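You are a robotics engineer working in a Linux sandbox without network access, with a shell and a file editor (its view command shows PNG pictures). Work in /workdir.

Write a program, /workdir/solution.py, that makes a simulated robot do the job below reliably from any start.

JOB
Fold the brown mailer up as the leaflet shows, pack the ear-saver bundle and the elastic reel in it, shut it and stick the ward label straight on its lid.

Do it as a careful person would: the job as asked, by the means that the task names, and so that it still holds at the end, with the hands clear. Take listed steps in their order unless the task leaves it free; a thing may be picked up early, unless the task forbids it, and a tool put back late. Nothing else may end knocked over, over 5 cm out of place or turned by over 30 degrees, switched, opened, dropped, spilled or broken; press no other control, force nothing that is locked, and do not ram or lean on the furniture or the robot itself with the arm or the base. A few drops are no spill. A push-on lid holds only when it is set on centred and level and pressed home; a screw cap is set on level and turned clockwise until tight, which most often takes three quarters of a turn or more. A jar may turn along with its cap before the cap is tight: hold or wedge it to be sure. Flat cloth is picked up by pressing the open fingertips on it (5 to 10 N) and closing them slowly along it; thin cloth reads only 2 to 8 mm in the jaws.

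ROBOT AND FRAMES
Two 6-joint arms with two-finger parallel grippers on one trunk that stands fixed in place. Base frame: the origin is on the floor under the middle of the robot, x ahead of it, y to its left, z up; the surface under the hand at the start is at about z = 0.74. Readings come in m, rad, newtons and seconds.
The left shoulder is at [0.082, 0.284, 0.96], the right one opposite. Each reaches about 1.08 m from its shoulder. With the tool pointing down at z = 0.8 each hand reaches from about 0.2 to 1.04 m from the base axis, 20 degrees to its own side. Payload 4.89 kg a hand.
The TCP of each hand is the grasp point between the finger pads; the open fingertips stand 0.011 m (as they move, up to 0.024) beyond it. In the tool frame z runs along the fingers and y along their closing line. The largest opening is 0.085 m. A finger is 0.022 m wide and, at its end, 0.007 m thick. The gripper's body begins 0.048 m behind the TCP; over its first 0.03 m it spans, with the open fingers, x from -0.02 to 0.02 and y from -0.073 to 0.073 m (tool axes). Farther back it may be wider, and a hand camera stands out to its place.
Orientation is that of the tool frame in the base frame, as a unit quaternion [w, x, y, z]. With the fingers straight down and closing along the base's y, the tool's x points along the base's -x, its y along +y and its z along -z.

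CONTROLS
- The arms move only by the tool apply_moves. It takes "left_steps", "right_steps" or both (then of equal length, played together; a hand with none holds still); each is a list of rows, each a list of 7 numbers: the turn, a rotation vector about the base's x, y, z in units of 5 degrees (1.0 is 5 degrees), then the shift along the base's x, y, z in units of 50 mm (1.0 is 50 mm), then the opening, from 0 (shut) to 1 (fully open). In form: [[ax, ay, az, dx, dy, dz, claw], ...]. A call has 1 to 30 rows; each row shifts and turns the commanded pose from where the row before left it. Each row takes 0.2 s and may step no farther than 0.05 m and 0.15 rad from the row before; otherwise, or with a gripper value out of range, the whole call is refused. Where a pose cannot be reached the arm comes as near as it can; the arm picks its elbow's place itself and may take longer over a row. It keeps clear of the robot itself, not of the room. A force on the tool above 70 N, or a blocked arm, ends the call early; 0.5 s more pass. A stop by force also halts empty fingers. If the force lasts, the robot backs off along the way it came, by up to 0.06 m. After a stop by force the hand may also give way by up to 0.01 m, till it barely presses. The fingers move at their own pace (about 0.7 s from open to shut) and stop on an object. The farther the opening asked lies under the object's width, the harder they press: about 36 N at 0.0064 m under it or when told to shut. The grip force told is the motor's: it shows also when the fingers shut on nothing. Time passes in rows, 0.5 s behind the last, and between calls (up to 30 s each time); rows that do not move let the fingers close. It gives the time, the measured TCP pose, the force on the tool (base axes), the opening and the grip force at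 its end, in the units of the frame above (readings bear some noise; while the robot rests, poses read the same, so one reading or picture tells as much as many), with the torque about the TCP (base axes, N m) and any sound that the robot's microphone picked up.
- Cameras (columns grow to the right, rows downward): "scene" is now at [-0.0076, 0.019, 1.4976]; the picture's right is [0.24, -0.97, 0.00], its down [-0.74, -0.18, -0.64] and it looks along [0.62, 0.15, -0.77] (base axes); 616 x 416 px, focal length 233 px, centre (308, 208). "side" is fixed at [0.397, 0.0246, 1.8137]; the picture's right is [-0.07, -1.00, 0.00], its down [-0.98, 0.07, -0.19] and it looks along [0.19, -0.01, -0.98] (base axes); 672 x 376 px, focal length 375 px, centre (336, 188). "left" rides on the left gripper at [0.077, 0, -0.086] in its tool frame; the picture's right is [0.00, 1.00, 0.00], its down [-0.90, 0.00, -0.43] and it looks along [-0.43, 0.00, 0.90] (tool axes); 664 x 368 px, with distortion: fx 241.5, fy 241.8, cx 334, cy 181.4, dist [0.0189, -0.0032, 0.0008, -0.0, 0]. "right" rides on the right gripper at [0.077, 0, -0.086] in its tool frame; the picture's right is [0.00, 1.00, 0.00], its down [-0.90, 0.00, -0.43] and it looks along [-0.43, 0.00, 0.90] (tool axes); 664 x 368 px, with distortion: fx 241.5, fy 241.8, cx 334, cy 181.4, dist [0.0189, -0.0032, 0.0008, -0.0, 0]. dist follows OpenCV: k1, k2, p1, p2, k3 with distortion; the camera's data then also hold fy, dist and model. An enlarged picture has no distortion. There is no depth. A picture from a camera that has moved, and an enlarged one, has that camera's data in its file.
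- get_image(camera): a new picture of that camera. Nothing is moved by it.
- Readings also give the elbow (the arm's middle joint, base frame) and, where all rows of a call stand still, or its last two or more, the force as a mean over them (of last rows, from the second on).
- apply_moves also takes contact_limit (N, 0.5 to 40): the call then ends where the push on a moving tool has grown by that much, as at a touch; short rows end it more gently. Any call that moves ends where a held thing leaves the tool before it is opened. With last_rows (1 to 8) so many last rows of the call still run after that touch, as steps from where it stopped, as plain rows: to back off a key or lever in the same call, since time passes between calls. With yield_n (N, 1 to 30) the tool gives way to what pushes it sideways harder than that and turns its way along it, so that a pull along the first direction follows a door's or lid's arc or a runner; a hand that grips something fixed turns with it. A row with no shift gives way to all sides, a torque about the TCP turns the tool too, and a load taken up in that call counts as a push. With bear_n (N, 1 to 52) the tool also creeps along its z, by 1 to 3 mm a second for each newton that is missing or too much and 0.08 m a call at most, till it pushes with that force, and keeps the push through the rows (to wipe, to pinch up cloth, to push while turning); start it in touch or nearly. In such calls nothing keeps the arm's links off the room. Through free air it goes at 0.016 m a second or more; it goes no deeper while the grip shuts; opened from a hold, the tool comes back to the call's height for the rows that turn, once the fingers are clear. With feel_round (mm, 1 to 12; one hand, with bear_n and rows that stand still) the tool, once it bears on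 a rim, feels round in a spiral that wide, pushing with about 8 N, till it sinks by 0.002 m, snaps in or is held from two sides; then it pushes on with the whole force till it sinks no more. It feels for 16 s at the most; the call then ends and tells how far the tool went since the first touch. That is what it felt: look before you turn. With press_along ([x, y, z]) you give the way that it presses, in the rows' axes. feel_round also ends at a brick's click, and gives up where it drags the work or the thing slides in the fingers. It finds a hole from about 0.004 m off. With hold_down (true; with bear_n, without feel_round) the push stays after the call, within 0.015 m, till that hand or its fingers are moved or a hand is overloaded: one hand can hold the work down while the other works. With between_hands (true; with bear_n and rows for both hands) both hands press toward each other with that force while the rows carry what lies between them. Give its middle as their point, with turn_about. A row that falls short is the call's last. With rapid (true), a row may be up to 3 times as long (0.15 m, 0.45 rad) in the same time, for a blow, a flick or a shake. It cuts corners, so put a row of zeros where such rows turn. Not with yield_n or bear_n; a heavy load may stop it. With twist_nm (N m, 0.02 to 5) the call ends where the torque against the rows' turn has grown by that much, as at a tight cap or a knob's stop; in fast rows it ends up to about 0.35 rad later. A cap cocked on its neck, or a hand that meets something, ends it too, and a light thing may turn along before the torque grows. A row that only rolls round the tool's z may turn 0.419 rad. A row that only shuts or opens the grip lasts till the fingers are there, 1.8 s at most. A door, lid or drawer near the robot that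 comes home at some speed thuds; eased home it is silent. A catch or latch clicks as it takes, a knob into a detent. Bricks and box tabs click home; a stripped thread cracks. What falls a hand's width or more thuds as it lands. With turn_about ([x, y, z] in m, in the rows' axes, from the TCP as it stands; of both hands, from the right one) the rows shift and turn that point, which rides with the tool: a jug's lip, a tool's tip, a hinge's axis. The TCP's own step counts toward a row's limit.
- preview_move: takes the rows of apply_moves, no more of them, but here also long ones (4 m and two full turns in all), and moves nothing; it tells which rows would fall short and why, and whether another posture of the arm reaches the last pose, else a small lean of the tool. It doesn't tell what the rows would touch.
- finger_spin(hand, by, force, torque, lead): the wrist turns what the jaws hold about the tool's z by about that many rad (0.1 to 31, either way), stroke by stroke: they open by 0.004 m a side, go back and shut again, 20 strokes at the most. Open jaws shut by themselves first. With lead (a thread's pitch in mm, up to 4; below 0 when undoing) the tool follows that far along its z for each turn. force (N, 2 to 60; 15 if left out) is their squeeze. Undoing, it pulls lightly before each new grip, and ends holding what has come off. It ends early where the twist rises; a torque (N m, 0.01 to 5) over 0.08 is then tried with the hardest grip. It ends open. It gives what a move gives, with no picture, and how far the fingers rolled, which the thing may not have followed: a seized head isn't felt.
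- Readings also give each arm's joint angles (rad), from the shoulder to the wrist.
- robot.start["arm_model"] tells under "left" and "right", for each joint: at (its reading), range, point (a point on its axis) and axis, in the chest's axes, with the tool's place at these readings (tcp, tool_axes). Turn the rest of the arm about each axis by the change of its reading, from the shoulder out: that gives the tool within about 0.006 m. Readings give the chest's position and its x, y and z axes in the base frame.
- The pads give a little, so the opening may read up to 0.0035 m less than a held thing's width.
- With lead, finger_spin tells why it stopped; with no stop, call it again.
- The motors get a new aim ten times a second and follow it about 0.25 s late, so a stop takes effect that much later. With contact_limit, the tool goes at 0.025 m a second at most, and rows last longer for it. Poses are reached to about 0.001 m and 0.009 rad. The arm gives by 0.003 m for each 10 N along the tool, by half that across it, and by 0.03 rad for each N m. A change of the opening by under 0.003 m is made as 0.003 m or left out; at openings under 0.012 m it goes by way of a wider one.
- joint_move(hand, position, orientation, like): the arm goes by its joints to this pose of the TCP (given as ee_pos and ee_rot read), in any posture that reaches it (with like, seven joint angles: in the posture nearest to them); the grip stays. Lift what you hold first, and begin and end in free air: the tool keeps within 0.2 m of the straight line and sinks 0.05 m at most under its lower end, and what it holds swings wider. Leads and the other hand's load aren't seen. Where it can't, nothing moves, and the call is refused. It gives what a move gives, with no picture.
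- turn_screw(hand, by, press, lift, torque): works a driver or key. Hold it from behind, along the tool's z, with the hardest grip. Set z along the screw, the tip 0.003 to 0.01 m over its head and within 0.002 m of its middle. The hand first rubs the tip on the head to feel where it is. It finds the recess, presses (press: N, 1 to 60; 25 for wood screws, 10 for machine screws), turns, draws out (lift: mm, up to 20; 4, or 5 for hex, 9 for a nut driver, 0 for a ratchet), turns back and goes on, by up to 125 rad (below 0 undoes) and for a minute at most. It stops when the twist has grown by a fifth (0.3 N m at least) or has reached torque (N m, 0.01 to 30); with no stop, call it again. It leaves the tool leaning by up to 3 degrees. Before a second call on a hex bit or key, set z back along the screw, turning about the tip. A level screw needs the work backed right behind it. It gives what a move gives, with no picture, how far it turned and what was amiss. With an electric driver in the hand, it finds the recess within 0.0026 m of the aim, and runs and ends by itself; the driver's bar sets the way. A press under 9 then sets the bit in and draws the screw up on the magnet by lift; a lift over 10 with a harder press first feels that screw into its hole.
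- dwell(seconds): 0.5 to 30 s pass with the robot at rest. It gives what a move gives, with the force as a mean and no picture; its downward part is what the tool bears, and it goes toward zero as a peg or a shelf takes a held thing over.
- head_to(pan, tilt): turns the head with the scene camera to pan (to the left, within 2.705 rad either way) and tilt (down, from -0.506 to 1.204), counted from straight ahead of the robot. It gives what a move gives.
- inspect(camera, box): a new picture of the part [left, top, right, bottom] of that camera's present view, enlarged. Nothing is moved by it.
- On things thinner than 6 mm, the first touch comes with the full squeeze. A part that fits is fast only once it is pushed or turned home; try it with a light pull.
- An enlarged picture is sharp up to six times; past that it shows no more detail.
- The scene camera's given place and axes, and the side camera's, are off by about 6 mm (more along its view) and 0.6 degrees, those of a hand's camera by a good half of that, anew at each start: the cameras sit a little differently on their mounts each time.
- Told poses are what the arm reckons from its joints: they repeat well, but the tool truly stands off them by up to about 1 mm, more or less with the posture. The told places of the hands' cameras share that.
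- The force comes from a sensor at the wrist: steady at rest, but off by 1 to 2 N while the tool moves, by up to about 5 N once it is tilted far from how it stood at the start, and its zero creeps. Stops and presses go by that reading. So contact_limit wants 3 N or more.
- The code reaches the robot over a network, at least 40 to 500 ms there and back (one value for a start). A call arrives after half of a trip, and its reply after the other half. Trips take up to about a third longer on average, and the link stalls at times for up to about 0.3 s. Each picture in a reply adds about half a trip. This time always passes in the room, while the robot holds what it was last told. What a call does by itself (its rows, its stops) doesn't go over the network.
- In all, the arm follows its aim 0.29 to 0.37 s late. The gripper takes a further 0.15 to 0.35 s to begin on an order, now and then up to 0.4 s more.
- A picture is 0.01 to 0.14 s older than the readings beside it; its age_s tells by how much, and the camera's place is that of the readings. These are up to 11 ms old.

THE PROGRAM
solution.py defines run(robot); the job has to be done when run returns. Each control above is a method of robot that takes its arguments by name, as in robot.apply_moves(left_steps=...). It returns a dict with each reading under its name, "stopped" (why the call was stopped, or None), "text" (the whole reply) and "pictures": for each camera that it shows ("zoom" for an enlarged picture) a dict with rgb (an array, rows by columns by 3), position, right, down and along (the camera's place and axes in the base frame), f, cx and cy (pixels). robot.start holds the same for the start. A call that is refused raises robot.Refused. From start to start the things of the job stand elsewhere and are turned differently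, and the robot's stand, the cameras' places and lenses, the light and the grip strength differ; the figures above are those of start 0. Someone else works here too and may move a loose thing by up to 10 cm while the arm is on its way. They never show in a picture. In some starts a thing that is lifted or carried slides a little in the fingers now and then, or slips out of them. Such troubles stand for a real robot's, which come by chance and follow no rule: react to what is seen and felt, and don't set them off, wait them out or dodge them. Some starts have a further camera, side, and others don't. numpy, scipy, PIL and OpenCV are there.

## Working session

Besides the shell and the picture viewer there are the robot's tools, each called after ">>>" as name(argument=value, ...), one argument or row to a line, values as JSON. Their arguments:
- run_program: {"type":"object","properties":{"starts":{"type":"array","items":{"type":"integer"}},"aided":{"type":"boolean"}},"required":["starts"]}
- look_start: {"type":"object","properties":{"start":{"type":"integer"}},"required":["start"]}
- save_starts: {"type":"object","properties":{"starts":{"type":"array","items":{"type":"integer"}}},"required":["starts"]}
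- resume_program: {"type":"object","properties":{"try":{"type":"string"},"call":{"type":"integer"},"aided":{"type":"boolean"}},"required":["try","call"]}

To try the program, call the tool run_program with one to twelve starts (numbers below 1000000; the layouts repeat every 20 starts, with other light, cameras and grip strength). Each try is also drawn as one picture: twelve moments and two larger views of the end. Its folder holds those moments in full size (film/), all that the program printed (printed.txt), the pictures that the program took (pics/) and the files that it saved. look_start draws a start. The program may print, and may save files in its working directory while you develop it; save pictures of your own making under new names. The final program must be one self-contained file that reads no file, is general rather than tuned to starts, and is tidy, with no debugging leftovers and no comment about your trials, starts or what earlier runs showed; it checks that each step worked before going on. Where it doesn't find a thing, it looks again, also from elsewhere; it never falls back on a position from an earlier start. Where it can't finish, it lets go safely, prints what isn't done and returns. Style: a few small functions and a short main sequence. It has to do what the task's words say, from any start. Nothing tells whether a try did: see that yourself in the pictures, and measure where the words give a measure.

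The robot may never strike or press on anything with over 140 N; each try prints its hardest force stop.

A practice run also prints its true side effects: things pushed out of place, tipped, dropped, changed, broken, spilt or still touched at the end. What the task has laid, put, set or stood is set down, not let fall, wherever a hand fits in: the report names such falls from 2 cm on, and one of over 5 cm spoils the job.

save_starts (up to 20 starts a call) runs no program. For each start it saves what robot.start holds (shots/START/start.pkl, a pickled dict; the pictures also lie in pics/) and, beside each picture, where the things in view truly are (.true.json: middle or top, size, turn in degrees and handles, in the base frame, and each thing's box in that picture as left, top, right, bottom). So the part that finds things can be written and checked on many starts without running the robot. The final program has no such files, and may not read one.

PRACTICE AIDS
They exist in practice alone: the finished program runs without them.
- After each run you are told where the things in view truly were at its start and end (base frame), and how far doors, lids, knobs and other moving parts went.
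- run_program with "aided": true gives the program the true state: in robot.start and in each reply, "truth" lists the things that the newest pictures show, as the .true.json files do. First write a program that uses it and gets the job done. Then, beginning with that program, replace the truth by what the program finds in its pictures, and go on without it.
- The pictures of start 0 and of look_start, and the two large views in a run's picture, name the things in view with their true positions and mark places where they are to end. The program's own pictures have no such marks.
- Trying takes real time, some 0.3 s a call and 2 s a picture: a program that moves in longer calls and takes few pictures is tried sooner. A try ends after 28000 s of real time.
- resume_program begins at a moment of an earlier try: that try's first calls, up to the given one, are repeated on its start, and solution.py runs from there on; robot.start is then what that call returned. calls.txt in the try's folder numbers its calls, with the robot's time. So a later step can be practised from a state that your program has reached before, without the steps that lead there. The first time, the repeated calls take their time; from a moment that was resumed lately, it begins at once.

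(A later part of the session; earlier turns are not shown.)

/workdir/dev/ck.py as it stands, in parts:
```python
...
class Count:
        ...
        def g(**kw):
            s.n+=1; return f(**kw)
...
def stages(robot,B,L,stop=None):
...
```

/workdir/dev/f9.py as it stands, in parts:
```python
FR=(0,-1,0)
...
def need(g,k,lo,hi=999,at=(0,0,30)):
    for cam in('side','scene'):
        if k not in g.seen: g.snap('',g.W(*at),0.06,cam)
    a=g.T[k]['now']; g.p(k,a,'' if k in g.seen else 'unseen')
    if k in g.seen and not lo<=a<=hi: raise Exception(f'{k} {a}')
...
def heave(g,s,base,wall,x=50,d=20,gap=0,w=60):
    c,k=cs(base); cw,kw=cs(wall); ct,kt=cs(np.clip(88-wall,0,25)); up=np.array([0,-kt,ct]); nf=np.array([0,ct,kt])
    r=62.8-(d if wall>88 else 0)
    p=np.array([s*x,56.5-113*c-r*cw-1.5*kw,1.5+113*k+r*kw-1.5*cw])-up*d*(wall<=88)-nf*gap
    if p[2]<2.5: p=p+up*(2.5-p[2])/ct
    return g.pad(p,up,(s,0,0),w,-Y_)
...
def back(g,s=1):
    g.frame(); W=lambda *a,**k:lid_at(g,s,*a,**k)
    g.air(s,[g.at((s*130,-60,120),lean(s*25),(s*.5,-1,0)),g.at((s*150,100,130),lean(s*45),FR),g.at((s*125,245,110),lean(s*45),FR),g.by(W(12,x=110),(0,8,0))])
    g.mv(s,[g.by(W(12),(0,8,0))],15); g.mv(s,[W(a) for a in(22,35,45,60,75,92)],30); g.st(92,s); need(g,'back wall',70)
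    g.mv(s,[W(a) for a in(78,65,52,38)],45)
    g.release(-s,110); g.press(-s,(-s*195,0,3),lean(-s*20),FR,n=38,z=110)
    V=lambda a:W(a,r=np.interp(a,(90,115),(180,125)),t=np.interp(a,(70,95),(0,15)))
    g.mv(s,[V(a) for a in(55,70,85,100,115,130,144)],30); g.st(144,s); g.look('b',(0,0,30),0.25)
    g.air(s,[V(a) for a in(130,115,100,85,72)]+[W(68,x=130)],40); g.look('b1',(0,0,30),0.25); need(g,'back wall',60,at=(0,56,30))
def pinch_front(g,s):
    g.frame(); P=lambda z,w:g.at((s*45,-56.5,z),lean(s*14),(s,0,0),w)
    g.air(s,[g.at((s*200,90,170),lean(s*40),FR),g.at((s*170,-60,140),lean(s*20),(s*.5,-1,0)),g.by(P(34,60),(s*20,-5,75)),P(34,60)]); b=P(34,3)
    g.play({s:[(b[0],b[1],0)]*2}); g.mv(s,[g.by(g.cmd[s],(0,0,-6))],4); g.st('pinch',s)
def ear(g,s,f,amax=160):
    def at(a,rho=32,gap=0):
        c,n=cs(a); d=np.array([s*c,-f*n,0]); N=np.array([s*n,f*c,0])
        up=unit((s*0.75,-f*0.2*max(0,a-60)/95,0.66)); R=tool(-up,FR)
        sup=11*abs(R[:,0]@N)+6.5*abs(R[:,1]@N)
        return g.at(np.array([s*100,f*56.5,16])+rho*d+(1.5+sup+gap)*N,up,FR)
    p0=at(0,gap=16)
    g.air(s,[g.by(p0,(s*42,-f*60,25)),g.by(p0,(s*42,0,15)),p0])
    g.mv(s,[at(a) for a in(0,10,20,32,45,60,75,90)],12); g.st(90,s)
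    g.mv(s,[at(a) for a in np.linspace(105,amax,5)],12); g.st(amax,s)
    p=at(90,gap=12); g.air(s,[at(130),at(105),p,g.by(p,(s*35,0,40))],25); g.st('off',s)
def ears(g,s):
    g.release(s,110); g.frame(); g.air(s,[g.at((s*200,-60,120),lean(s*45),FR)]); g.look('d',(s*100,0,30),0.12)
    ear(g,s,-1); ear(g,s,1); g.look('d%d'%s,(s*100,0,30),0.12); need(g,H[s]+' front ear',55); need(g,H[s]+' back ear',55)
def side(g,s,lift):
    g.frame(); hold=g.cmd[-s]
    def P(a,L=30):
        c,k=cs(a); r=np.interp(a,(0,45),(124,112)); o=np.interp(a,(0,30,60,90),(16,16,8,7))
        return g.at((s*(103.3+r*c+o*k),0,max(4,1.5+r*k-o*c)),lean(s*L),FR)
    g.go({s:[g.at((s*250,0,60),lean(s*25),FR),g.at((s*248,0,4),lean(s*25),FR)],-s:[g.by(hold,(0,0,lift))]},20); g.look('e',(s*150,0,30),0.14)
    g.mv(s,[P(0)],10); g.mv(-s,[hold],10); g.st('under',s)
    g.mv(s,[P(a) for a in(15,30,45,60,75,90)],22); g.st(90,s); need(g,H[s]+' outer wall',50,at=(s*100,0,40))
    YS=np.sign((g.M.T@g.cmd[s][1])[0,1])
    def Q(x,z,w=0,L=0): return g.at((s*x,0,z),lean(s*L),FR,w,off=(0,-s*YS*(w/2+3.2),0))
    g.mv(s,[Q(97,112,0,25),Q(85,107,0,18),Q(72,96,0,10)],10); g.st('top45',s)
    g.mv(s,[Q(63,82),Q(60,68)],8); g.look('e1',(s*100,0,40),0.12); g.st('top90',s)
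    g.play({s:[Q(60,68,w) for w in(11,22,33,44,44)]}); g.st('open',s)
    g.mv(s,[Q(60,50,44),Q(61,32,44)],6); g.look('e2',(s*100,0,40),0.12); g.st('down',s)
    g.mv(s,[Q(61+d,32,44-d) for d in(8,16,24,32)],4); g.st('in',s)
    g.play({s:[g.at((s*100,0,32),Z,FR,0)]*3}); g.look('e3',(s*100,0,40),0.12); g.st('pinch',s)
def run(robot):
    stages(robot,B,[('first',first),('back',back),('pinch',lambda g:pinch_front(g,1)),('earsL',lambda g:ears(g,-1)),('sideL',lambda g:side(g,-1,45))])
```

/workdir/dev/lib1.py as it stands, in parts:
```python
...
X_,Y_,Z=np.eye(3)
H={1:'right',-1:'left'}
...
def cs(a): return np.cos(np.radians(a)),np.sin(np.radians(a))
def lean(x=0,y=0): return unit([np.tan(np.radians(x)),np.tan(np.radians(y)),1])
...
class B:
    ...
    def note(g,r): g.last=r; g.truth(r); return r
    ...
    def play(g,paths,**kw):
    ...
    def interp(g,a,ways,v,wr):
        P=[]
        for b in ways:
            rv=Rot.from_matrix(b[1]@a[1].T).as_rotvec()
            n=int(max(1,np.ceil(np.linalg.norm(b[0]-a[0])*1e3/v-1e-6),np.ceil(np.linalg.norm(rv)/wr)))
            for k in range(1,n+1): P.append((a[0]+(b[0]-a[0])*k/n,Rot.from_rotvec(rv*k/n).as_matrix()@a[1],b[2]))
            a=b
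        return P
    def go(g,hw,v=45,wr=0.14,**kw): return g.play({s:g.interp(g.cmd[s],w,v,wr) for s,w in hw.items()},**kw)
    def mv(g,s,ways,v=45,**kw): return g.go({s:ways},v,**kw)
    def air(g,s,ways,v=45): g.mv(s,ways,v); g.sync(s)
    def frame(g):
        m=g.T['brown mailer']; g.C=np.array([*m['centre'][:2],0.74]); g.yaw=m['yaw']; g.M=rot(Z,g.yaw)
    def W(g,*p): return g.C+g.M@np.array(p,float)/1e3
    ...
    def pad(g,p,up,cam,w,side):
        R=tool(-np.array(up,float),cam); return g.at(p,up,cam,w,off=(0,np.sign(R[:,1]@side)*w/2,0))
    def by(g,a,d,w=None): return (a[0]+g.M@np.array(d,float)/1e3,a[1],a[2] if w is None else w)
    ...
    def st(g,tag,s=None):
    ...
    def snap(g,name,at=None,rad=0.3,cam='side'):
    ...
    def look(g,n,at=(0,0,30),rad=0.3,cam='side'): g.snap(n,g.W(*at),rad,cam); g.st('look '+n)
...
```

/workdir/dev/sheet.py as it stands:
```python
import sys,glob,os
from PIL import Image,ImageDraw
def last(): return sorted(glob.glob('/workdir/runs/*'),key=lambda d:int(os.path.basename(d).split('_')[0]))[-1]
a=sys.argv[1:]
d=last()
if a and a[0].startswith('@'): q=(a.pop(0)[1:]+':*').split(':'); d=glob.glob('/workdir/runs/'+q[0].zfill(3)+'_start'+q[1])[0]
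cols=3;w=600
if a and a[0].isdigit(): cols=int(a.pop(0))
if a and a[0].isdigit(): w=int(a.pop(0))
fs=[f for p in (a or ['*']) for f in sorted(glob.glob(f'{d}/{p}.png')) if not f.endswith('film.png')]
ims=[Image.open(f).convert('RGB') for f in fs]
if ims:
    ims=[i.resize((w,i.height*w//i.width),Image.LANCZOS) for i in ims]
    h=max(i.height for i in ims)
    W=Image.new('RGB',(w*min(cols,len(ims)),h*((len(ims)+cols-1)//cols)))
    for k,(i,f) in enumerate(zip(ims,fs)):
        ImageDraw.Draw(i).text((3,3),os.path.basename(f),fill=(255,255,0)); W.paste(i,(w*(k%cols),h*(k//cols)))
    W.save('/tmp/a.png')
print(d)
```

```bash
cd /workdir; dev/lg
```

```text
## 026_start174
hold tip[-54.9 100.3 3.5] e[-0.2 1.7 12.8] F[-2.9 -3.8 29.7] w0 O[0.2 0.0 -0.2]  box(0 0 2 0 0)
in tip[-0.0 -122.2 -0.0] e[-0.0 -2.6 1.5] F[1.8 -10.1 7.9] w0 O[-0.9 -0.5 28.8]  box(0 0 2 0 0)
top tip[0.2 -87.8 104.5] e[0.2 -3.2 0.4] F[3.0 -10.4 4.8] w0 O[-0.4 -0.4 29.1] bw=32 fw=9 llw=1 low=1 box(0 10 32 0 33)
look a1  bw=10 fw=1 llw=1 low=1 box(0 1 11 0 10)
u 10.1 2.4
58 tip[49.7 -3.3 143.4] e[-0.3 -1.0 -1.2] F[-1.4 -1.1 -0.1] w61 O[-0.6 -0.7 29.6] bw=55 fw=5 llw=1 low=1 box(1 25 48 0 55)
back wall 54.8 
flat tip[-27.3 16.7 3.6] e[0.4 1.2 15.3] F[-5.1 -0.8 34.8] w0 O[2.9 -2.8 -2.9] bw=20 fw=24 low=1 box(1 2 1 1 0)
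139 tip[49.2 8.3 35.2] e[-0.8 -0.3 0.9] F[1.0 -1.8 3.7] w61 O[-4.3 -0.5 34.5] bw=20 fw=134 box(1 2 1 1 0)
front wall 133.7 
look a3  bw=20 fw=68 llw=1 box(1 2 1 1 0)
== first call 26 t=56.3 wall=159
92 tip[70.1 64.1 182.3] e[0.1 1.0 0.5] F[1.6 8.0 0.2] w0 O[-4.2 -4.5 34.9] bw=83 fw=68 l=13 tf=2 box(0 0 1 0 0)
back wall 83.0 
hold tip[-194.6 0.3 2.6] e[1.1 1.7 14.0] F[-3.1 -4.1 37.7] w0 O[1.4 0.6 -0.7] bw=36 liw=1 lwt=-1 l=1 tf=1 box(-2 -1 2 1 0)
144 tip[69.5 -37.5 84.5] e[-0.4 0.5 0.5] F[0.8 1.3 1.9] w0 O[-1.7 -1.2 37.5] lbe=-2 liw=1 lwt=-1 l=11 rbe=-2 tf=1 box(-2 -1 2 1 0)
look b  lbe=-2 liw=1 lwt=-1 l=11 rbe=-2 tf=1 box(-2 -1 2 1 0)
look b1  bw=67 lbe=-1 liw=1 lwt=-1 l=1 rbe=-1 tf=1 box(-2 -1 2 1 0)
back wall 67.1 
== back call 39 t=84.8 wall=255
pinch tip[45.5 -56.3 33.8] e[0.5 0.2 5.8] F[3.0 -3.9 13.6] w3 O[-1.3 -0.5 36.6] bw=67 fw=90 lbe=-1 liw=1 lwt=-1 rbe=-1 box(0 0 1 0 0)
== pinch call 43 t=93.2 wall=284
look d  bw=67 fw=90 liw=1 lwt=-1 rbe=-1 box(0 0 1 0 0)
90 tip[-106.7 -23.8 16.2] e[-0.4 0.5 0.2] F[-1.2 0.6 0.8] w0 O[3.3 -1.8 12.9] bw=66 fw=90 lbe=-1 lfe=85 liw=1 lwt=-1 rbe=-1 box(1 3 1 -1 0)
160 tip[-74.8 -32.3 16.3] e[-0.5 1.5 0.4] F[-0.6 2.2 0.4] w0 O[-0.1 -2.3 12.9] bw=66 fw=90 lbe=-1 lfe=156 liw=1 lwt=-1 rbe=-1 box(0 1 2 0 0)
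off tip[-153.5 -24.3 55.8] e[0.0 0.0 0.0] F[0.5 1.9 0.4] w0 O[2.8 -2.1 14.3] bw=66 fw=90 lbe=-1 lfe=81 liw=1 lwt=-1 box(0 2 2 0 0)
90 tip[-106.2 23.4 16.5] e[0.2 -1.2 0.6] F[-1.0 2.4 1.6] w0 O[3.2 -1.9 13.7] bw=73 fw=90 lbe=88 lfe=81 liw=1 lwt=-1 box(0 2 1 0 0)
160 tip[-74.2 33.0 17.2] e[0.0 -0.9 1.2] F[-1.1 0.7 2.0] w0 O[-1.0 0.4 11.0] bw=62 fw=90 lbe=140 lfe=81 liw=1 lwt=-1 box(0 3 1 0 0)
off tip[-153.1 23.9 55.8] e[0.0 0.0 0.0] F[0.6 1.4 0.8] w0 O[0.1 -1.3 11.7] bw=62 fw=90 lbe=71 lfe=81 liw=1 lwt=-1 box(0 2 2 0 0)
look d-1  bw=62 fw=90 lbe=71 lfe=81 liw=1 lwt=-1 box(0 2 2 0 0)
left front ear 80.8 
left back ear 71.2 
== earsL call 56 t=118.4 wall=398
look e  bw=61 fw=70 lbe=71 lfe=81 liw=1 lwt=-1 rbe=-1 box(-0 -5 22 0 20)
under tip[-227.5 -0.2 4.5] e[-0.1 -0.3 0.6] F[-1.8 1.7 0.8] w0 O[-0.4 -3.9 12.0] bw=60 fw=90 lbe=71 lfe=81 liw=6 low=8 lwt=6 rbe=-1 box(0 -1 2 0 0)
90 tip[-110.4 -0.3 113.9] e[-0.0 -0.4 0.5] F[-0.7 1.3 0.6] w0 O[0.2 -0.3 10.6] bw=60 fw=90 lbe=86 lfe=89 liw=5 low=84 lwt=6 box(1 -0 2 0 0)
left outer wall 84.4 
top45 tip[-75.7 0.1 96.0] e[-0.4 0.1 0.6] F[-2.0 1.1 1.8] w0 O[0.8 -0.7 11.8] bw=60 fw=90 lbe=93 lfe=90 liw=14 low=90 lwt=33 box(1 -0 1 0 0)
look e1  bw=60 fw=90 lbe=98 lfe=90 liw=29 low=90 lwt=59 box(1 -0 1 0 0)
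top90 tip[-63.1 -0.3 69.7] e[0.2 -0.5 1.7] F[-0.4 -0.2 4.1] w0 O[0.9 -0.7 11.4] bw=60 fw=90 lbe=98 lfe=90 liw=29 low=90 lwt=59 box(1 -0 1 0 0)
open tip[-84.9 -0.4 69.5] e[0.3 -0.5 1.6] F[1.2 -1.0 2.5] w44 O[1.6 -0.2 11.0] bw=60 fw=90 lbe=90 lfe=89 liw=34 low=84 lwt=62 box(1 -0 1 0 0)
look e2  bw=61 fw=89 lbe=91 lfe=90 liw=104 low=90 lwt=30 box(4 -0 1 -1 0)
down tip[-92.7 1.4 49.9] e[-6.7 1.3 16.1] F[-32.5 -0.3 42.6] w54 O[13.8 -0.3 8.0] bw=61 fw=89 lbe=91 lfe=90 liw=104 low=90 lwt=30 box(4 -0 1 -1 0)
in tip[-96.4 1.5 48.2] e[5.1 1.3 12.4] F[7.9 -0.1 25.7] w53 O[6.8 0.8 9.7] bw=62 fw=89 lbe=90 lfe=90 liw=109 low=90 lwt=29 box(4 0 1 -1 0)
look e3  bw=62 fw=89 lbe=90 lfe=90 liw=109 low=90 lwt=28 box(3 1 1 -1 0)
pinch tip[-96.4 1.5 48.5] e[2.9 1.3 13.0] F[0.8 -1.4 30.1] w52 O[5.9 1.2 9.3] bw=62 fw=89 lbe=90 lfe=90 liw=109 low=90 lwt=28 box(3 1 1 -1 0)
== sideL call 71 t=143.6 wall=508
## 026_start194
hold tip[-55.3 100.5 3.4] e[0.2 1.4 12.8] F[-1.7 -2.0 27.8] w0 O[-0.1 -0.9 -0.7]  box(0 0 2 0 0)
in tip[0.1 -123.8 0.1] e[0.1 -2.7 1.6] F[0.0 -13.7 8.0] w0 O[-1.1 -0.8 27.1]  box(0 0 2 0 0)
top tip[0.5 -85.4 104.7] e[0.5 0.3 -0.2] F[0.4 2.0 -0.5] w0 O[-1.6 -0.7 27.4] bw=1 box(0 0 3 0 1)
look a1  bw=1 box(0 0 3 0 1)
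u 3.6 5.2
58 tip[49.9 -2.2 144.2] e[-0.0 0.1 -0.4] F[-0.5 -4.4 -0.2] w61 O[-2.9 0.5 28.2] bw=54 fw=6 llw=1 box(1 25 48 1 55)
back wall 54.3 
flat tip[-27.2 16.8 3.7] e[0.5 1.2 15.4] F[-5.8 -1.3 33.0] w0 O[2.1 -6.2 -4.1] bw=20 fw=26 low=1 box(2 1 1 1 0)
139 tip[48.7 8.9 35.3] e[-1.3 0.3 1.1] F[-0.0 -2.2 4.1] w61 O[-5.0 -1.5 33.1] bw=20 fw=134 box(2 1 1 1 0)
front wall 134.1 
look a3  bw=20 fw=68 llw=1 box(2 1 1 1 0)
== first call 24 t=53.0 wall=155
92 tip[70.0 63.7 181.6] e[0.0 0.6 -0.2] F[2.2 8.8 0.0] w0 O[-4.2 -6.7 33.5] bw=83 fw=67 low=1 l=13 tf=2 box(-0 -1 1 0 0)
back wall 82.7 
hold tip[-195.2 0.1 2.8] e[0.8 1.5 13.4] F[-2.5 -1.8 36.2] w0 O[1.9 1.0 -0.1] bw=36 liw=1 lwt=-1 l=1 tf=1 box(-2 -1 2 1 0)
144 tip[69.7 -37.5 84.3] e[-0.2 0.3 0.3] F[1.3 4.4 1.8] w0 O[-2.4 -1.6 36.2] lbe=-2 liw=1 lwt=-1 l=12 rbe=-2 tf=1 box(-2 -2 2 1 0)
look b  lbe=-2 liw=1 lwt=-1 l=12 rbe=-2 tf=1 box(-2 -2 1 1 0)
look b1  bw=67 lbe=-1 liw=1 lwt=-1 l=1 rbe=-1 tf=1 box(-2 -2 2 1 0)
back wall 66.9 
== back call 37 t=81.2 wall=249
pinch tip[45.3 -55.5 34.1] e[0.3 0.8 6.1] F[-0.8 -2.5 14.4] w3 O[-3.6 -1.9 37.0] bw=67 fw=90 lbe=-1 liw=1 lwt=-1 rbe=-1 box(0 0 1 0 0)
== pinch call 41 t=89.3 wall=280
look d  bw=67 fw=90 liw=1 lwt=-1 rbe=-1 box(0 0 1 0 0)
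90 tip[-106.5 -23.7 16.6] e[-0.3 0.7 0.6] F[-1.2 -0.5 -0.7] w0 O[-0.4 -1.8 13.0] bw=66 fw=90 lbe=-1 lfe=86 liw=1 lwt=-1 rbe=-1 box(1 2 1 0 0)
160 tip[-74.2 -33.4 16.3] e[-0.0 0.3 0.3] F[-1.8 0.2 -2.0] w0 O[0.3 -2.1 13.7] bw=66 fw=90 lbe=-1 lfe=160 liw=1 lwt=-1 rbe=-1 box(1 2 1 0 0)
off tip[-153.3 -24.6 56.2] e[0.0 0.0 0.0] F[0.0 -1.0 -1.8] w0 O[1.0 -2.2 14.8] bw=66 fw=90 lbe=-1 lfe=82 liw=1 lwt=-1 box(1 2 1 0 0)
90 tip[-106.7 24.7 15.6] e[-0.3 0.1 -0.3] F[-1.3 -0.7 -0.4] w0 O[3.1 -2.6 17.4] bw=72 fw=90 lbe=86 lfe=82 liw=1 lwt=-1 box(0 1 1 0 0)
160 tip[-74.8 33.9 16.6] e[-0.6 0.1 0.7] F[-0.4 -1.2 -0.3] w0 O[0.9 -2.0 13.7] bw=60 fw=90 lbe=138 lfe=82 liw=1 lwt=-1 box(2 2 1 -1 0)
off tip[-153.1 23.8 55.5] e[0.0 0.0 0.0] F[-0.1 -0.6 -1.4] w0 O[-1.8 0.2 11.3] bw=60 fw=90 lbe=70 lfe=82 liw=1 lwt=-1 box(1 2 2 0 0)
look d-1  bw=60 fw=90 lbe=70 lfe=82 liw=1 lwt=-1 box(1 2 2 0 0)
left front ear 81.6 
left back ear 70.3 
== earsL call 54 t=112.3 wall=391
look e  bw=60 fw=70 lbe=70 lfe=82 liw=1 lwt=-1 rbe=-1 box(-0 -5 22 0 20)
under tip[-230.1 1.8 4.5] e[-2.8 1.8 0.5] F[-8.1 2.0 -0.7] w0 O[8.4 -4.0 13.1] bw=59 fw=89 lbe=70 lfe=82 liw=-23 low=26 lwt=-11 rbe=-1 box(2 -1 1 0 0)
90 tip[-110.8 0.5 113.9] e[-0.5 0.5 0.4] F[-1.5 -0.6 -0.8] w0 O[4.2 -0.6 12.0] bw=59 fw=90 lbe=87 lfe=89 low=86 lwt=6 box(2 -1 1 0 0)
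left outer wall 86.3 
top45 tip[-75.9 1.1 96.1] e[-0.7 1.1 0.7] F[-2.9 -0.6 0.4] w0 O[4.4 0.0 9.9] bw=59 fw=90 lbe=92 lfe=90 liw=19 low=90 lwt=27 box(2 -1 1 0 0)
look e1  bw=59 fw=90 lbe=97 lfe=90 liw=36 low=90 lwt=54 box(2 -1 1 0 0)
top90 tip[-63.7 0.9 69.4] e[-0.4 0.9 1.4] F[-1.3 0.0 4.1] w0 O[3.2 -0.4 10.3] bw=59 fw=90 lbe=97 lfe=90 liw=36 low=90 lwt=54 box(2 -1 1 0 0)
open tip[-84.9 1.0 69.4] e[0.2 1.1 1.4] F[1.0 -0.5 2.1] w44 O[4.0 -0.5 10.4] bw=60 fw=90 lbe=84 lfe=89 liw=45 low=80 lwt=56 box(2 -1 1 0 0)
look e2  bw=61 fw=90 lbe=90 lfe=90 liw=102 low=90 lwt=32 box(4 -0 1 -1 0)
down tip[-91.3 2.8 48.9] e[-5.5 2.7 13.6] F[-24.5 -1.2 35.3] w61 O[13.3 -0.5 8.3] bw=61 fw=90 lbe=90 lfe=90 liw=102 low=90 lwt=32 box(4 -0 1 -1 0)
in tip[-96.7 2.4 47.9] e[4.7 2.2 11.9] F[7.9 -0.3 25.4] w54 O[6.0 -0.3 10.0] bw=61 fw=89 lbe=90 lfe=90 liw=107 low=89 lwt=30 box(2 -0 1 -1 0)
look e3  bw=62 fw=89 lbe=90 lfe=90 liw=107 low=90 lwt=30 box(2 -0 1 -1 0)
pinch tip[-96.7 2.3 47.9] e[2.6 2.2 12.2] F[1.3 -2.2 27.2] w54 O[4.5 -0.0 9.4] bw=62 fw=89 lbe=90 lfe=90 liw=107 low=90 lwt=30 box(2 -0 1 -1 0)
== sideL call 69 t=138.1 wall=508
```

```bash
cd /workdir
python dev/sheet.py @26:174 2 560 e e1 e2 e3
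```

```text
/workdir/runs/026_start174
```

View /tmp/a.png

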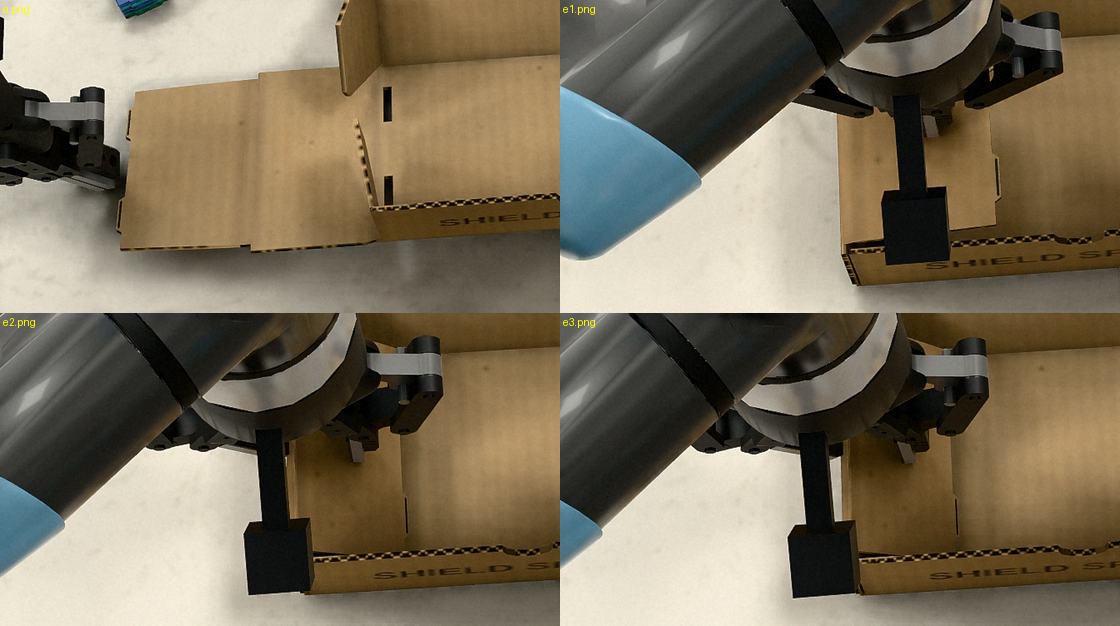

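```bash
cd /workdir/dev; tail -18 ../runs/026_start174/calls.txt | cut -c1-110 | head -5; python - <<'E'
s=open('f9.py').read()
a=s.index('def side')
s=s[:a]+'''def side(g,s,lift):
    g.frame(); hold=g.cmd[-s]
    def P(a):
        c,k=cs(a); r=np.interp(a,(0,45),(118,112)); o=np.interp(a,(0,30,60,90),(16,16,8,7))
        return g.at((s*(103.3+r*c+o*k),np.interp(a,(10,60),(-20,0)),max(5,1.5+r*k-o*c)),lean(s*np.interp(a,(20,60),(42,30))),FR)
    g.go({s:[g.at((s*250,-20,60),lean(s*42),FR),g.by(P(0),(s*28,0,0))],-s:[g.by(hold,(0,0,lift))]},25)
    g.mv(s,[P(0)],10); g.go({s:[P(10),P(18)],-s:[hold]},12); g.st('under',s)
    g.mv(s,[P(a) for a in(30,45,60,75,90)],22); g.st(90,s); need(g,H[s]+' outer wall',50,at=(s*100,0,40))
    def Q(x,z,w=0,L=0): return g.pad((s*x,0,z),lean(s*L),FR,w,-s*X_)
    g.mv(s,[Q(100,112,0,25),Q(88,107,0,18),Q(75,96,0,10),Q(66,82),Q(63,66)],10); g.st('top90',s)
    g.play({s:[Q(63,66,w) for w in(12,24,36,48,60,72,72)]}); g.st('open',s)
    g.mv(s,[Q(63,54,72),Q(63,46,68)],6); g.st('down',s)
    g.play({s:[Q(64,43,60),Q(66,39,52),Q(69,35,44),Q(74,31,36),Q(80,28,28),Q(86,28,21)]}); g.look('e2%d'%s,(s*100,0,40),0.12); g.st('in',s)
    g.play({s:[g.at((s*100,0,28),Z,FR,w) for w in(12,0,0)]}); g.st('pinch',s);g.look('e3%d'%s,(s*100,0,40),0.12)
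    g.mv(s,[g.by(g.cmd[s],(0,0,-5))],4); g.st('down',s)
def unpinch(g,s):
    a=g.cmd[s]; g.play({s:[g.by(a,(0,0,5),30)]*2}); g.air(s,[g.by(a,(s*15,0,60),30)]); g.air(s,[g.by(a,(s*80,-20,100),0)])
def run(robot):
    stages(robot,B,[('first',first),('back',back),('pinch',lambda g:pinch_front(g,1)),('earsL',lambda g:ears(g,-1)),('sideL',lambda g:side(g,-1,45)),
      ('un',lambda g:unpinch(g,1)),('earsR',lambda g:ears(g,1)),('sideR',lambda g:side(g,1,30))])
'''
s=s.replace("for a in(22,35,45,60,75,92)","for a in(22,35,45,60,75,86)")
open('f9.py','w').write(s)
E
./mk lib1.py ck.py f9.py
```

```text
54 116.5 s apply_moves
55 116.8 s inspect
56 118.4 s dwell
57 120.9 s apply_moves
58 121.2 s inspect
```

>>> resume_program(
  try="026_start174",
  call=56,
  aided=true,
)

```text
start 174: the program ran to its end; ended at 199 s after 45 calls; force stops 0; side effects: sp mailer left side is still touched; sp mailer left inner is still touched; picture: runs/027_start174/film.png
truly, at the start (base frame, m): brown mailer middle [0.561, -0.001, 0.741], turned -65.0 degrees; ear-saver bundle middle [0.587, 0.301, 0.749], turned 50.0 degrees; brown mailer inside top [0.564, 0.001, 0.743], turned -65.0 degrees; elastic reel middle [0.515, 0.365, 0.749], turned -49.0 degrees; ward label middle [0.782, -0.295, 0.815], turned -75.0 degrees; small stock carton middle [0.7, 0.544, 0.785], turned -45.0 degrees; brown mailer right front ear middle [0.534, -0.15, 0.741], turned to -0.0 degrees (shut 90.0, open 0.0); brown mailer right outer wall middle [0.617, -0.123, 0.741], turned to -0.0 degrees (shut 90.0, open 0.0); brown mailer right wall top middle [0.632, -0.155, 0.741], turned to 0.0 degrees (shut 90.0, open 0.0); brown mailer right inner wall middle [0.646, -0.186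, 0.741], turned to 0.0 degrees (shut 90.0, open 0.0); brown mailer front wall middle [0.481, -0.037, 0.741], turned to 0.0 degrees (shut 90.0, open 0.0); brown mailer right back ear middle [0.692, -0.078, 0.741], turned to 0.0 degrees (shut 90.0, open 0.0); leaflet middle [0.918, 0.241, 0.873], turned -44.0 degrees; brown mailer left lid wing middle [0.671, 0.177, 0.741], turned to 0.0 degrees (shut 90.0, open 0.0); brown mailer back wall middle [0.641, 0.036, 0.741], turned to -0.0 degrees (shut 90.0, open 0.0); brown mailer left back ear middle [0.587, 0.149, 0.741], turned to 0.0 degrees (shut 90.0, open 0.0)
truly, at the end (base frame, m): brown mailer middle [0.56, 0.008, 0.741], turned -63.0 degrees; ear-saver bundle middle [0.587, 0.301, 0.749], turned 50.0 degrees; brown mailer inside top [0.563, 0.01, 0.743], turned -63.0 degrees; elastic reel middle [0.515, 0.365, 0.749], turned -49.0 degrees; ward label middle [0.782, -0.295, 0.815], turned -75.0 degrees; brown mailer left wall top middle [0.514, 0.099, 0.808], turned to 30.0 degrees (shut 90.0, open 0.0); brown mailer left inner wall middle [0.523, 0.08, 0.786], turned to 111.3 degrees (shut 90.0, open 0.0); brown mailer left outer wall middle [0.513, 0.101, 0.773], turned to 89.6 degrees (shut 90.0, open 0.0); brown mailer right front ear middle [0.571, -0.104, 0.777], turned to 77.4 degrees (shut 90.0, open 0.0); brown mailer right back ear middle [0.648, -0.065, 0.779], turned to 77.3 degrees (shut 90.0, open 0.0); brown mailer left front ear middle [0.479, 0.079, 0.777], turned to 90.0 degrees (shut 90.0, open 0.0); brown mailer left back ear middle [0.555, 0.118, 0.779], turned to 89.4 degrees (shut 90.0, open 0.0); brown mailer right outer wall middle [0.621, -0.112, 0.742], turned to 0.8 degrees (shut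 90.0, open 0.0); brown mailer right wall top middle [0.636, -0.143, 0.742], turned to 0.0 degrees (shut 90.0, open 0.0); brown mailer right inner wall middle [0.652, -0.174, 0.743], turned to -0.1 degrees (shut 90.0, open 0.0); brown mailer left lid wing middle [0.599, 0.157, 0.851], turned to 0.1 degrees (shut 90.0, open 0.0)
truly, parts that move: brown mailer right front ear turns from 90 (shut) to 0 (open) degrees: -0 at the start, -0.1 to 152.5 on the way, 77.4 at the end; brown mailer right outer wall turns from 90 (shut) to 0 (open) degrees: -0 at the start, -0.1 to 4.5 on the way, 0.8 at the end; brown mailer right wall top turns from 90 (shut) to 0 (open) degrees: 0 at the start, -0.1 to 0.1 on the way, 0 at the end; brown mailer right inner wall turns from 90 (shut) to 0 (open) degrees: 0 at the start, -0.1 to 0.1 on the way, -0.1 at the end; brown mailer front wall turns from 90 (shut) to 0 (open) degrees: 0 at the start, 0 to 133.7 on the way, 74.7 at the end; brown mailer right back ear turns from 90 (shut) to 0 (open) degrees: 0 at the start, -2.3 to 146 on the way, 77.3 at the end; brown mailer left lid wing turns from 90 (shut) to 0 (open) degrees: 0 at the start, 0 to 0.7 on the way, 0.1 at the end; brown mailer back wall turns from 90 (shut) to 0 (open) degrees: -0 at the start, -0.1 to 83 on the way, 66 at the end
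```

```bash
cd /workdir; dev/lg
```

```text
## 027_start174
under tip[-218.1 -16.9 22.7] e[0.1 -0.2 0.7] F[-0.7 1.6 0.2] w0 O[1.5 -2.9 11.7] bw=60 fw=90 lbe=71 lfe=81 liw=7 low=14 lwt=8 rbe=-1 row=1 box(0 -1 2 0 0)
90 tip[-110.9 -0.4 114.0] e[-0.4 -0.5 0.6] F[-1.2 1.0 0.6] w0 O[1.2 -1.2 13.1] bw=60 fw=90 lbe=86 lfe=89 liw=6 low=84 lwt=6 row=1 box(1 -0 1 0 0)
left outer wall 84.1 
top90 tip[-63.9 -0.1 67.9] e[-0.6 -0.2 1.9] F[-2.7 0.2 5.4] w0 O[0.9 -0.2 11.9] bw=60 fw=90 lbe=97 lfe=90 liw=36 low=90 lwt=57 row=1 box(1 -0 1 0 0)
open tip[-98.0 -0.2 68.3] e[0.9 -0.2 1.9] F[2.9 0.4 3.5] w73 O[1.0 -0.5 12.0] bw=60 fw=90 lbe=82 lfe=88 liw=50 low=77 lwt=54 row=1 box(1 -0 1 0 0)
down tip[-93.8 -0.1 53.2] e[3.0 -0.1 6.7] F[4.0 -2.6 13.8] w70 O[0.5 0.2 10.8] bw=60 fw=90 lbe=88 lfe=89 liw=102 low=85 lwt=14 row=1 box(1 -0 1 0 0)
look e2-1  bw=61 fw=89 lbe=90 lfe=90 liw=121 low=90 lwt=13 row=1 box(-1 -0 1 0 0)
in tip[-88.7 0.9 42.1] e[7.3 0.8 13.1] F[17.2 -1.7 27.5] w34 O[-5.9 0.5 11.3] bw=61 fw=89 lbe=90 lfe=90 liw=121 low=90 lwt=13 row=1 box(-1 -0 1 0 0)
pinch tip[-90.8 0.8 40.7] e[8.7 0.6 12.1] F[20.9 -1.8 23.6] w32 O[-8.2 1.3 11.5] bw=61 fw=89 lbe=90 lfe=90 liw=114 low=90 lwt=24 row=1 box(-2 0 1 0 0)
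look e3-1  bw=61 fw=89 lbe=90 lfe=90 liw=114 low=90 lwt=24 row=1 box(-2 0 1 0 0)
down tip[-91.2 0.8 39.6] e[8.3 0.6 16.0] F[17.1 -4.2 33.4] w32 O[-8.2 1.7 10.4] bw=62 fw=89 lbe=90 lfe=90 liw=113 low=90 lwt=26 row=1 box(-2 0 1 0 0)
== sideL call 69 t=142.4 wall=99
== un call 73 t=148.2 wall=120
look d  bw=63 fw=75 lbe=90 lfe=90 liw=112 low=90 lwt=29 box(0 0 1 0 0)
90 tip[106.3 -25.1 16.1] e[-0.1 -0.6 0.2] F[2.8 0.2 0.4] w0 O[6.4 -1.3 33.4] fw=75 lbe=89 lfe=90 liw=112 low=90 lwt=29 rbe=-1 rfe=88 box(0 0 1 0 0)
160 tip[74.5 -34.3 15.8] e[0.4 -0.5 -0.2] F[2.2 1.0 -0.8] w0 O[7.1 -0.0 31.4] bw=64 fw=75 lbe=89 lfe=90 liw=112 low=90 lwt=29 rbe=-1 rfe=152 box(0 0 1 0 0)
off tip[153.4 -25.7 56.0] e[0.0 0.0 0.0] F[1.6 -0.0 -0.5] w0 O[5.0 -1.3 34.3] fw=75 lbe=89 lfe=90 liw=112 low=90 lwt=30 rbe=-1 rfe=78 box(0 0 1 0 0)
90 tip[106.7 24.4 16.0] e[0.4 -0.1 0.1] F[2.3 0.7 -0.6] w0 O[3.8 -0.8 33.0] lbe=89 lfe=90 liw=112 low=90 lwt=30 rbe=87 rfe=78 box(-1 0 1 0 0)
160 tip[74.2 33.8 15.5] e[-0.0 0.0 -0.4] F[1.5 -0.2 0.9] w0 O[3.3 -0.9 32.9] bw=64 lbe=89 lfe=90 liw=112 low=90 lwt=30 rbe=146 rfe=78 box(-1 0 1 0 0)
off tip[153.0 25.2 55.4] e[0.0 0.0 0.0] F[1.5 0.7 -0.2] w0 O[2.3 -0.8 34.9] lbe=89 lfe=90 liw=112 low=90 lwt=30 rbe=78 rfe=78 box(-1 0 1 0 0)
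look d1  lbe=89 lfe=90 liw=112 low=90 lwt=30 rbe=78 rfe=78 box(-1 0 1 0 0)
right front ear 78.0 
right back ear 77.5 
== earsR call 86 t=173.6 wall=215
under tip[218.7 -16.7 22.5] e[0.6 0.2 0.4] F[2.2 0.2 -0.8] w0 O[-6.7 -5.1 39.1] bw=65 fw=74 lbe=89 lfe=90 liw=112 low=90 lwt=30 row=1 box(-3 -1 1 0 0)
90 tip[110.9 0.1 112.8] e[0.6 0.1 -0.7] F[1.1 -0.7 0.3] w0 O[-6.0 -4.1 38.9] bw=66 fw=75 lbe=89 lfe=90 liw=112 low=90 lwt=30 rbe=77 rfe=78 box(-3 -1 1 0 0)
right outer wall 0.8 unseen
top90 tip[63.4 -0.2 65.8] e[0.5 -0.2 -0.2] F[0.0 0.0 -0.4] w0 O[-5.9 -4.2 39.4] bw=66 fw=75 lbe=89 lfe=90 liw=112 low=90 lwt=30 rbe=77 rfe=78 row=1 box(-3 -1 1 0 0)
open tip[99.7 0.1 66.0] e[0.8 0.0 -0.2] F[-0.5 -0.6 -0.3] w72 O[-5.5 -3.7 38.9] lbe=89 lfe=90 liw=111 low=90 lwt=30 rbe=77 rfe=78 row=1 box(-3 -1 1 0 0)
down tip[97.6 -0.2 46.1] e[0.7 -0.3 -0.1] F[-0.1 -0.0 -0.5] w68 O[-5.8 -4.5 38.4] lbe=89 lfe=90 liw=111 low=90 lwt=30 rbe=77 rfe=78 row=1 box(-3 -1 1 0 0)
look e21  fw=75 lbe=89 lfe=90 liw=111 low=90 lwt=30 rbe=77 rfe=77 row=1 box(-1 -0 1 0 0)
in tip[96.7 -0.0 27.2] e[0.3 -0.2 -0.8] F[-0.6 0.1 0.2] w21 O[-4.5 -3.2 36.3] fw=75 lbe=89 lfe=90 liw=111 low=90 lwt=30 rbe=77 rfe=77 row=1 box(-1 -0 1 0 0)
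pinch tip[99.9 0.4 27.6] e[0.0 0.2 -0.4] F[-0.4 0.2 0.0] w0 O[-4.9 -3.2 37.2] lbe=89 lfe=90 liw=111 low=90 lwt=30 rbe=77 rfe=77 row=1 box(-1 -0 1 0 0)
look e31  lbe=89 lfe=90 liw=111 low=90 lwt=30 rbe=77 rfe=77 row=1 box(-1 -0 1 0 0)
down tip[99.8 0.2 22.5] e[-0.1 0.0 -0.5] F[-0.1 0.2 0.1] w0 O[-5.7 -4.4 39.3] lbe=89 lfe=90 liw=111 low=90 lwt=30 rbe=77 rfe=77 row=1 box(-1 -0 1 0 0)
== sideR call 101 t=199.2 wall=310
```

```bash
cd /workdir/dev
python - <<'E'
s=open('f9.py').read()
s=s[:s.index('def run(')]+'''def exp(g,s=1):
    g.frame(); Hv=lambda w,**k:heave(g,s,0,w,d=15,**k)
    g.air(s,[Hv(62,gap=6)])
    for m,t in((139,15),(152,0),(163,0),(172,0),(172,15)):
        g.mv(s,[Hv(w) for w in np.r_[np.arange(62,m-5,13),m]],15)
        if t: g.note(g.r.dwell(seconds=t))
        g.snap('',g.W(0,-40,20),0.15); g.st('at %d'%m,s)
        g.mv(s,[Hv(w) for w in np.r_[np.arange(m-13,65,-13),62]],20); g.snap('',g.W(0,-40,20),0.15); g.st('rest')
    g.note(g.r.dwell(seconds=20)); g.look('x',(0,-40,30),0.2)
    for y in(-60,-68):
        g.mv(s,[g.by(Hv(62),(0,0,45)),g.at((50,-30,90),Z,(s,0,0)),g.at((50,-30,90),Z,(s,0,0)),g.at((50,-30,90),Z,(s,0,0)),g.at((50,-30,48),Z,(s,0,0)),g.at((50,y,48),Z,(s,0,0))],20); g.st('push')
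        g.mv(s,[g.at((50,-30,48),Z,(s,0,0)),g.at((50,-30,100),Z,(s,0,0))],20); g.snap('',g.W(0,-40,20),0.15); g.st('rest')
        Hv=lambda w:g.at((50,-30,60),Z,(s,0,0))
def run(robot):
    stages(robot,B,[('first',first),('exp',exp)])
'''
open('x2.py','w').write(s)
E
./mk lib1.py ck.py x2.py
```

```text
(no output)
```

>>> resume_program(
  try="026_start174",
  call=26,
  aided=true,
)

```text
start 174: the program ran to its end; ended at 157 s after 32 calls; force stops 0; side effects: sp mailer is still touched; picture: runs/028_start174/film.png
truly, at the start (base frame, m): brown mailer middle [0.561, -0.001, 0.741], turned -65.0 degrees; ear-saver bundle middle [0.587, 0.301, 0.749], turned 50.0 degrees; brown mailer inside top [0.564, 0.001, 0.743], turned -65.0 degrees; elastic reel middle [0.515, 0.365, 0.749], turned -49.0 degrees; ward label middle [0.782, -0.295, 0.815], turned -75.0 degrees; small stock carton middle [0.7, 0.544, 0.785], turned -45.0 degrees; brown mailer right front ear middle [0.534, -0.15, 0.741], turned to -0.0 degrees (shut 90.0, open 0.0); brown mailer right outer wall middle [0.617, -0.123, 0.741], turned to -0.0 degrees (shut 90.0, open 0.0); brown mailer right wall top middle [0.632, -0.155, 0.741], turned to 0.0 degrees (shut 90.0, open 0.0); brown mailer right inner wall middle [0.646, -0.186, 0.741], turned to 0.0 degrees (shut 90.0, open 0.0); brown mailer front wall middle [0.481, -0.037, 0.741], turned to 0.0 degrees (shut 90.0, open 0.0); brown mailer right back ear middle [0.692, -0.078, 0.741], turned to 0.0 degrees (shut 90.0, open 0.0); leaflet middle [0.918, 0.241, 0.873], turned -44.0 degrees; brown mailer left lid wing middle [0.671, 0.177, 0.741], turned to 0.0 degrees (shut 90.0, open 0.0); brown mailer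 back wall middle [0.641, 0.036, 0.741], turned to -0.0 degrees (shut 90.0, open 0.0); brown mailer left back ear middle [0.587, 0.149, 0.741], turned to 0.0 degrees (shut 90.0, open 0.0)
truly, at the end (base frame, m): brown mailer middle [0.562, -0.003, 0.741], turned -64.0 degrees; ear-saver bundle middle [0.587, 0.301, 0.749], turned 50.0 degrees; brown mailer inside top [0.566, -0.001, 0.743], turned -64.0 degrees; elastic reel middle [0.515, 0.365, 0.749], turned -49.0 degrees; ward label middle [0.782, -0.295, 0.815], turned -75.0 degrees; brown mailer back wall middle [0.64, 0.035, 0.752], turned to 19.4 degrees (shut 90.0, open 0.0); brown mailer front wall middle [0.507, -0.029, 0.772], turned to 81.5 degrees (shut 90.0, open 0.0); brown mailer left outer wall middle [0.504, 0.119, 0.742], turned to 0.4 degrees (shut 90.0, open 0.0); brown mailer left back ear middle [0.585, 0.146, 0.752], turned to 0.3 degrees (shut 90.0, open 0.0); brown mailer left front ear middle [0.441, 0.07, 0.769], turned to -42.6 degrees (shut 90.0, open 0.0); brown mailer right front ear middle [0.544, -0.143, 0.769], turned to -41.3 degrees (shut 90.0, open 0.0); brown mailer left wall top middle [0.489, 0.15, 0.742], turned to -0.0 degrees (shut 90.0, open 0.0); brown mailer right outer wall middle [0.621, -0.125, 0.742], turned to 0.7 degrees (shut 90.0, open 0.0); brown mailer lid middle [0.713, 0.07, 0.781], turned to 0.0 degrees (shut 90.0, open 0.0); brown mailer left inner wall middle [0.474, 0.181, 0.742], turned to -0.0 degrees (shut 90.0, open 0.0); brown mailer left lid wing middle [0.664, 0.174, 0.781], turned to 0.6 degrees (shut 90.0, open 0.0)
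truly, parts that move: brown mailer right front ear turns from 90 (shut) to 0 (open) degrees: -0 at the start, -78 to -0 on the way, -41.3 at the end; brown mailer right outer wall turns from 90 (shut) to 0 (open) degrees: -0 at the start, -0 to 0.7 on the way, 0.7 at the end; brown mailer right wall top turns from 90 (shut) to 0 (open) degrees: 0 at the start, 0 to 0 on the way, -0 at the end; brown mailer right inner wall turns from 90 (shut) to 0 (open) degrees: 0 at the start, 0 to 0 on the way, 0 at the end; brown mailer front wall turns from 90 (shut) to 0 (open) degrees: 0 at the start, 0 to 161 on the way, 81.5 at the end; brown mailer right back ear turns from 90 (shut) to 0 (open) degrees: 0 at the start, 0 to 0 on the way, 0 at the end; brown mailer left lid wing turns from 90 (shut) to 0 (open) degrees: 0 at the start, 0 to 0.7 on the way, 0.6 at the end; brown mailer back wall turns from 90 (shut) to 0 (open) degrees: -0 at the start, -0.1 to 54.8 on the way, 19.4 at the end
```

```bash
cd /workdir; dev/lg
```

```text
## 028_start174
at 139 tip[49.9 8.0 35.4] e[-0.1 -0.5 1.1] F[-0.2 -3.0 2.9] w61 O[-3.6 0.1 34.4] bw=20 fw=136 lfe=-2 rfe=-2 box(0 0 1 0 0)
rest  bw=20 fw=81 lfe=-1 rfe=-1 box(0 0 1 0 0)
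at 152 tip[49.5 12.6 30.0] e[-0.5 -2.0 4.3] F[1.0 -7.8 10.6] w62 O[-2.6 0.6 33.7] bw=20 fw=143 lfe=-17 rfe=-17 box(0 0 1 0 0)
rest  bw=20 fw=83 lfe=-6 rfe=-6 box(0 0 1 0 0)
at 163 tip[49.7 16.4 26.1] e[-0.4 -1.9 8.5] F[1.6 -11.3 19.5] w63 O[-2.4 1.0 33.7] bw=20 fw=149 lfe=-34 rfe=-34 box(0 1 1 0 0)
rest  bw=20 fw=86 lfe=-21 rfe=-21 box(0 1 1 0 0)
at 172 tip[49.5 20.3 16.9] e[-0.5 0.1 6.8] F[0.7 -7.4 18.5] w62 O[-2.0 1.4 33.7] bw=20 fw=161 lfe=-77 rfe=-77 box(0 1 1 0 0)
rest  bw=20 fw=91 lfe=-38 rfe=-38 box(0 1 1 0 0)
at 172 tip[49.5 20.7 17.0] e[-0.5 0.4 6.9] F[-0.6 -7.5 17.3] w62 O[-1.8 1.8 33.5] bw=20 fw=161 lfe=-78 rfe=-78 box(0 1 1 0 0)
rest  bw=20 fw=96 lfe=-45 rfe=-45 box(0 1 1 0 0)
look x  bw=19 fw=96 lfe=-45 rfe=-45 box(0 1 1 0 0)
push  bw=19 fw=77 lfe=-45 rfe=-43 box(1 -0 3 0 1)
rest  bw=19 fw=82 lfe=-44 rfe=-43 box(1 -0 1 0 0)
push  bw=19 fw=70 lfe=-44 rfe=-42 row=1 box(1 -2 4 0 3)
rest  bw=19 fw=82 lfe=-43 rfe=-41 row=1 box(1 -2 1 0 0)
== exp call 58 t=157.2 wall=304
```

```bash
cd /workdir/dev
python - <<'E'
s=open('f9.py').read()
s=s.replace("r=np.interp(a,(90,115),(180,125))","r=np.interp(a,(90,115,140),(180,125,100))")
s=s.replace("115,130,144)],30); g.st(144,s); g.look('b',(0,0,30),0.25)","115,130,140,150)],30); g.note(g.r.dwell(seconds=18)); g.look('b',(0,0,30),0.25); g.st(150,s)")
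s=s.replace("[V(a) for a in(130,115,100,85,72)]+[W(68,x=130)]","[V(a) for a in(135,115,100,85,76)]+[W(74,x=130)]")
s=s.replace("ear(g,s,-1); ear(g,s,1); g.look","ear(g,s,-1); ear(g,s,1); s<0 and nudge(g,s); g.look")
s=s.replace("def ears(","""def nudge(g,s):
    P=lambda x,y:g.at((s*x,y,115),lean(s*50,10),FR)
    g.air(s,[P(175,40),P(175,130),P(105,130),P(105,62)],30); g.st('nudge',s); g.air(s,[P(105,105),P(180,105),P(200,0)],30)
def ears(""")
s=s.replace("g.st(90,s)\n    g.mv(s,[at(a) for a in np.linspace(105,amax,5)],12); g.st(amax,s)","g.mv(s,[at(a) for a in np.linspace(105,amax,5)],12)").replace("; g.st('off',s)","")
s=s.replace("('sideL',lambda g:side(g,-1,45)),","('sideL',lambda g:(side(g,-1,45),need(g,'left wall top',70))),")
open('f9.py','w').write(s)
E
./mk lib1.py ck.py f9.py
```

```text
(no output)
```

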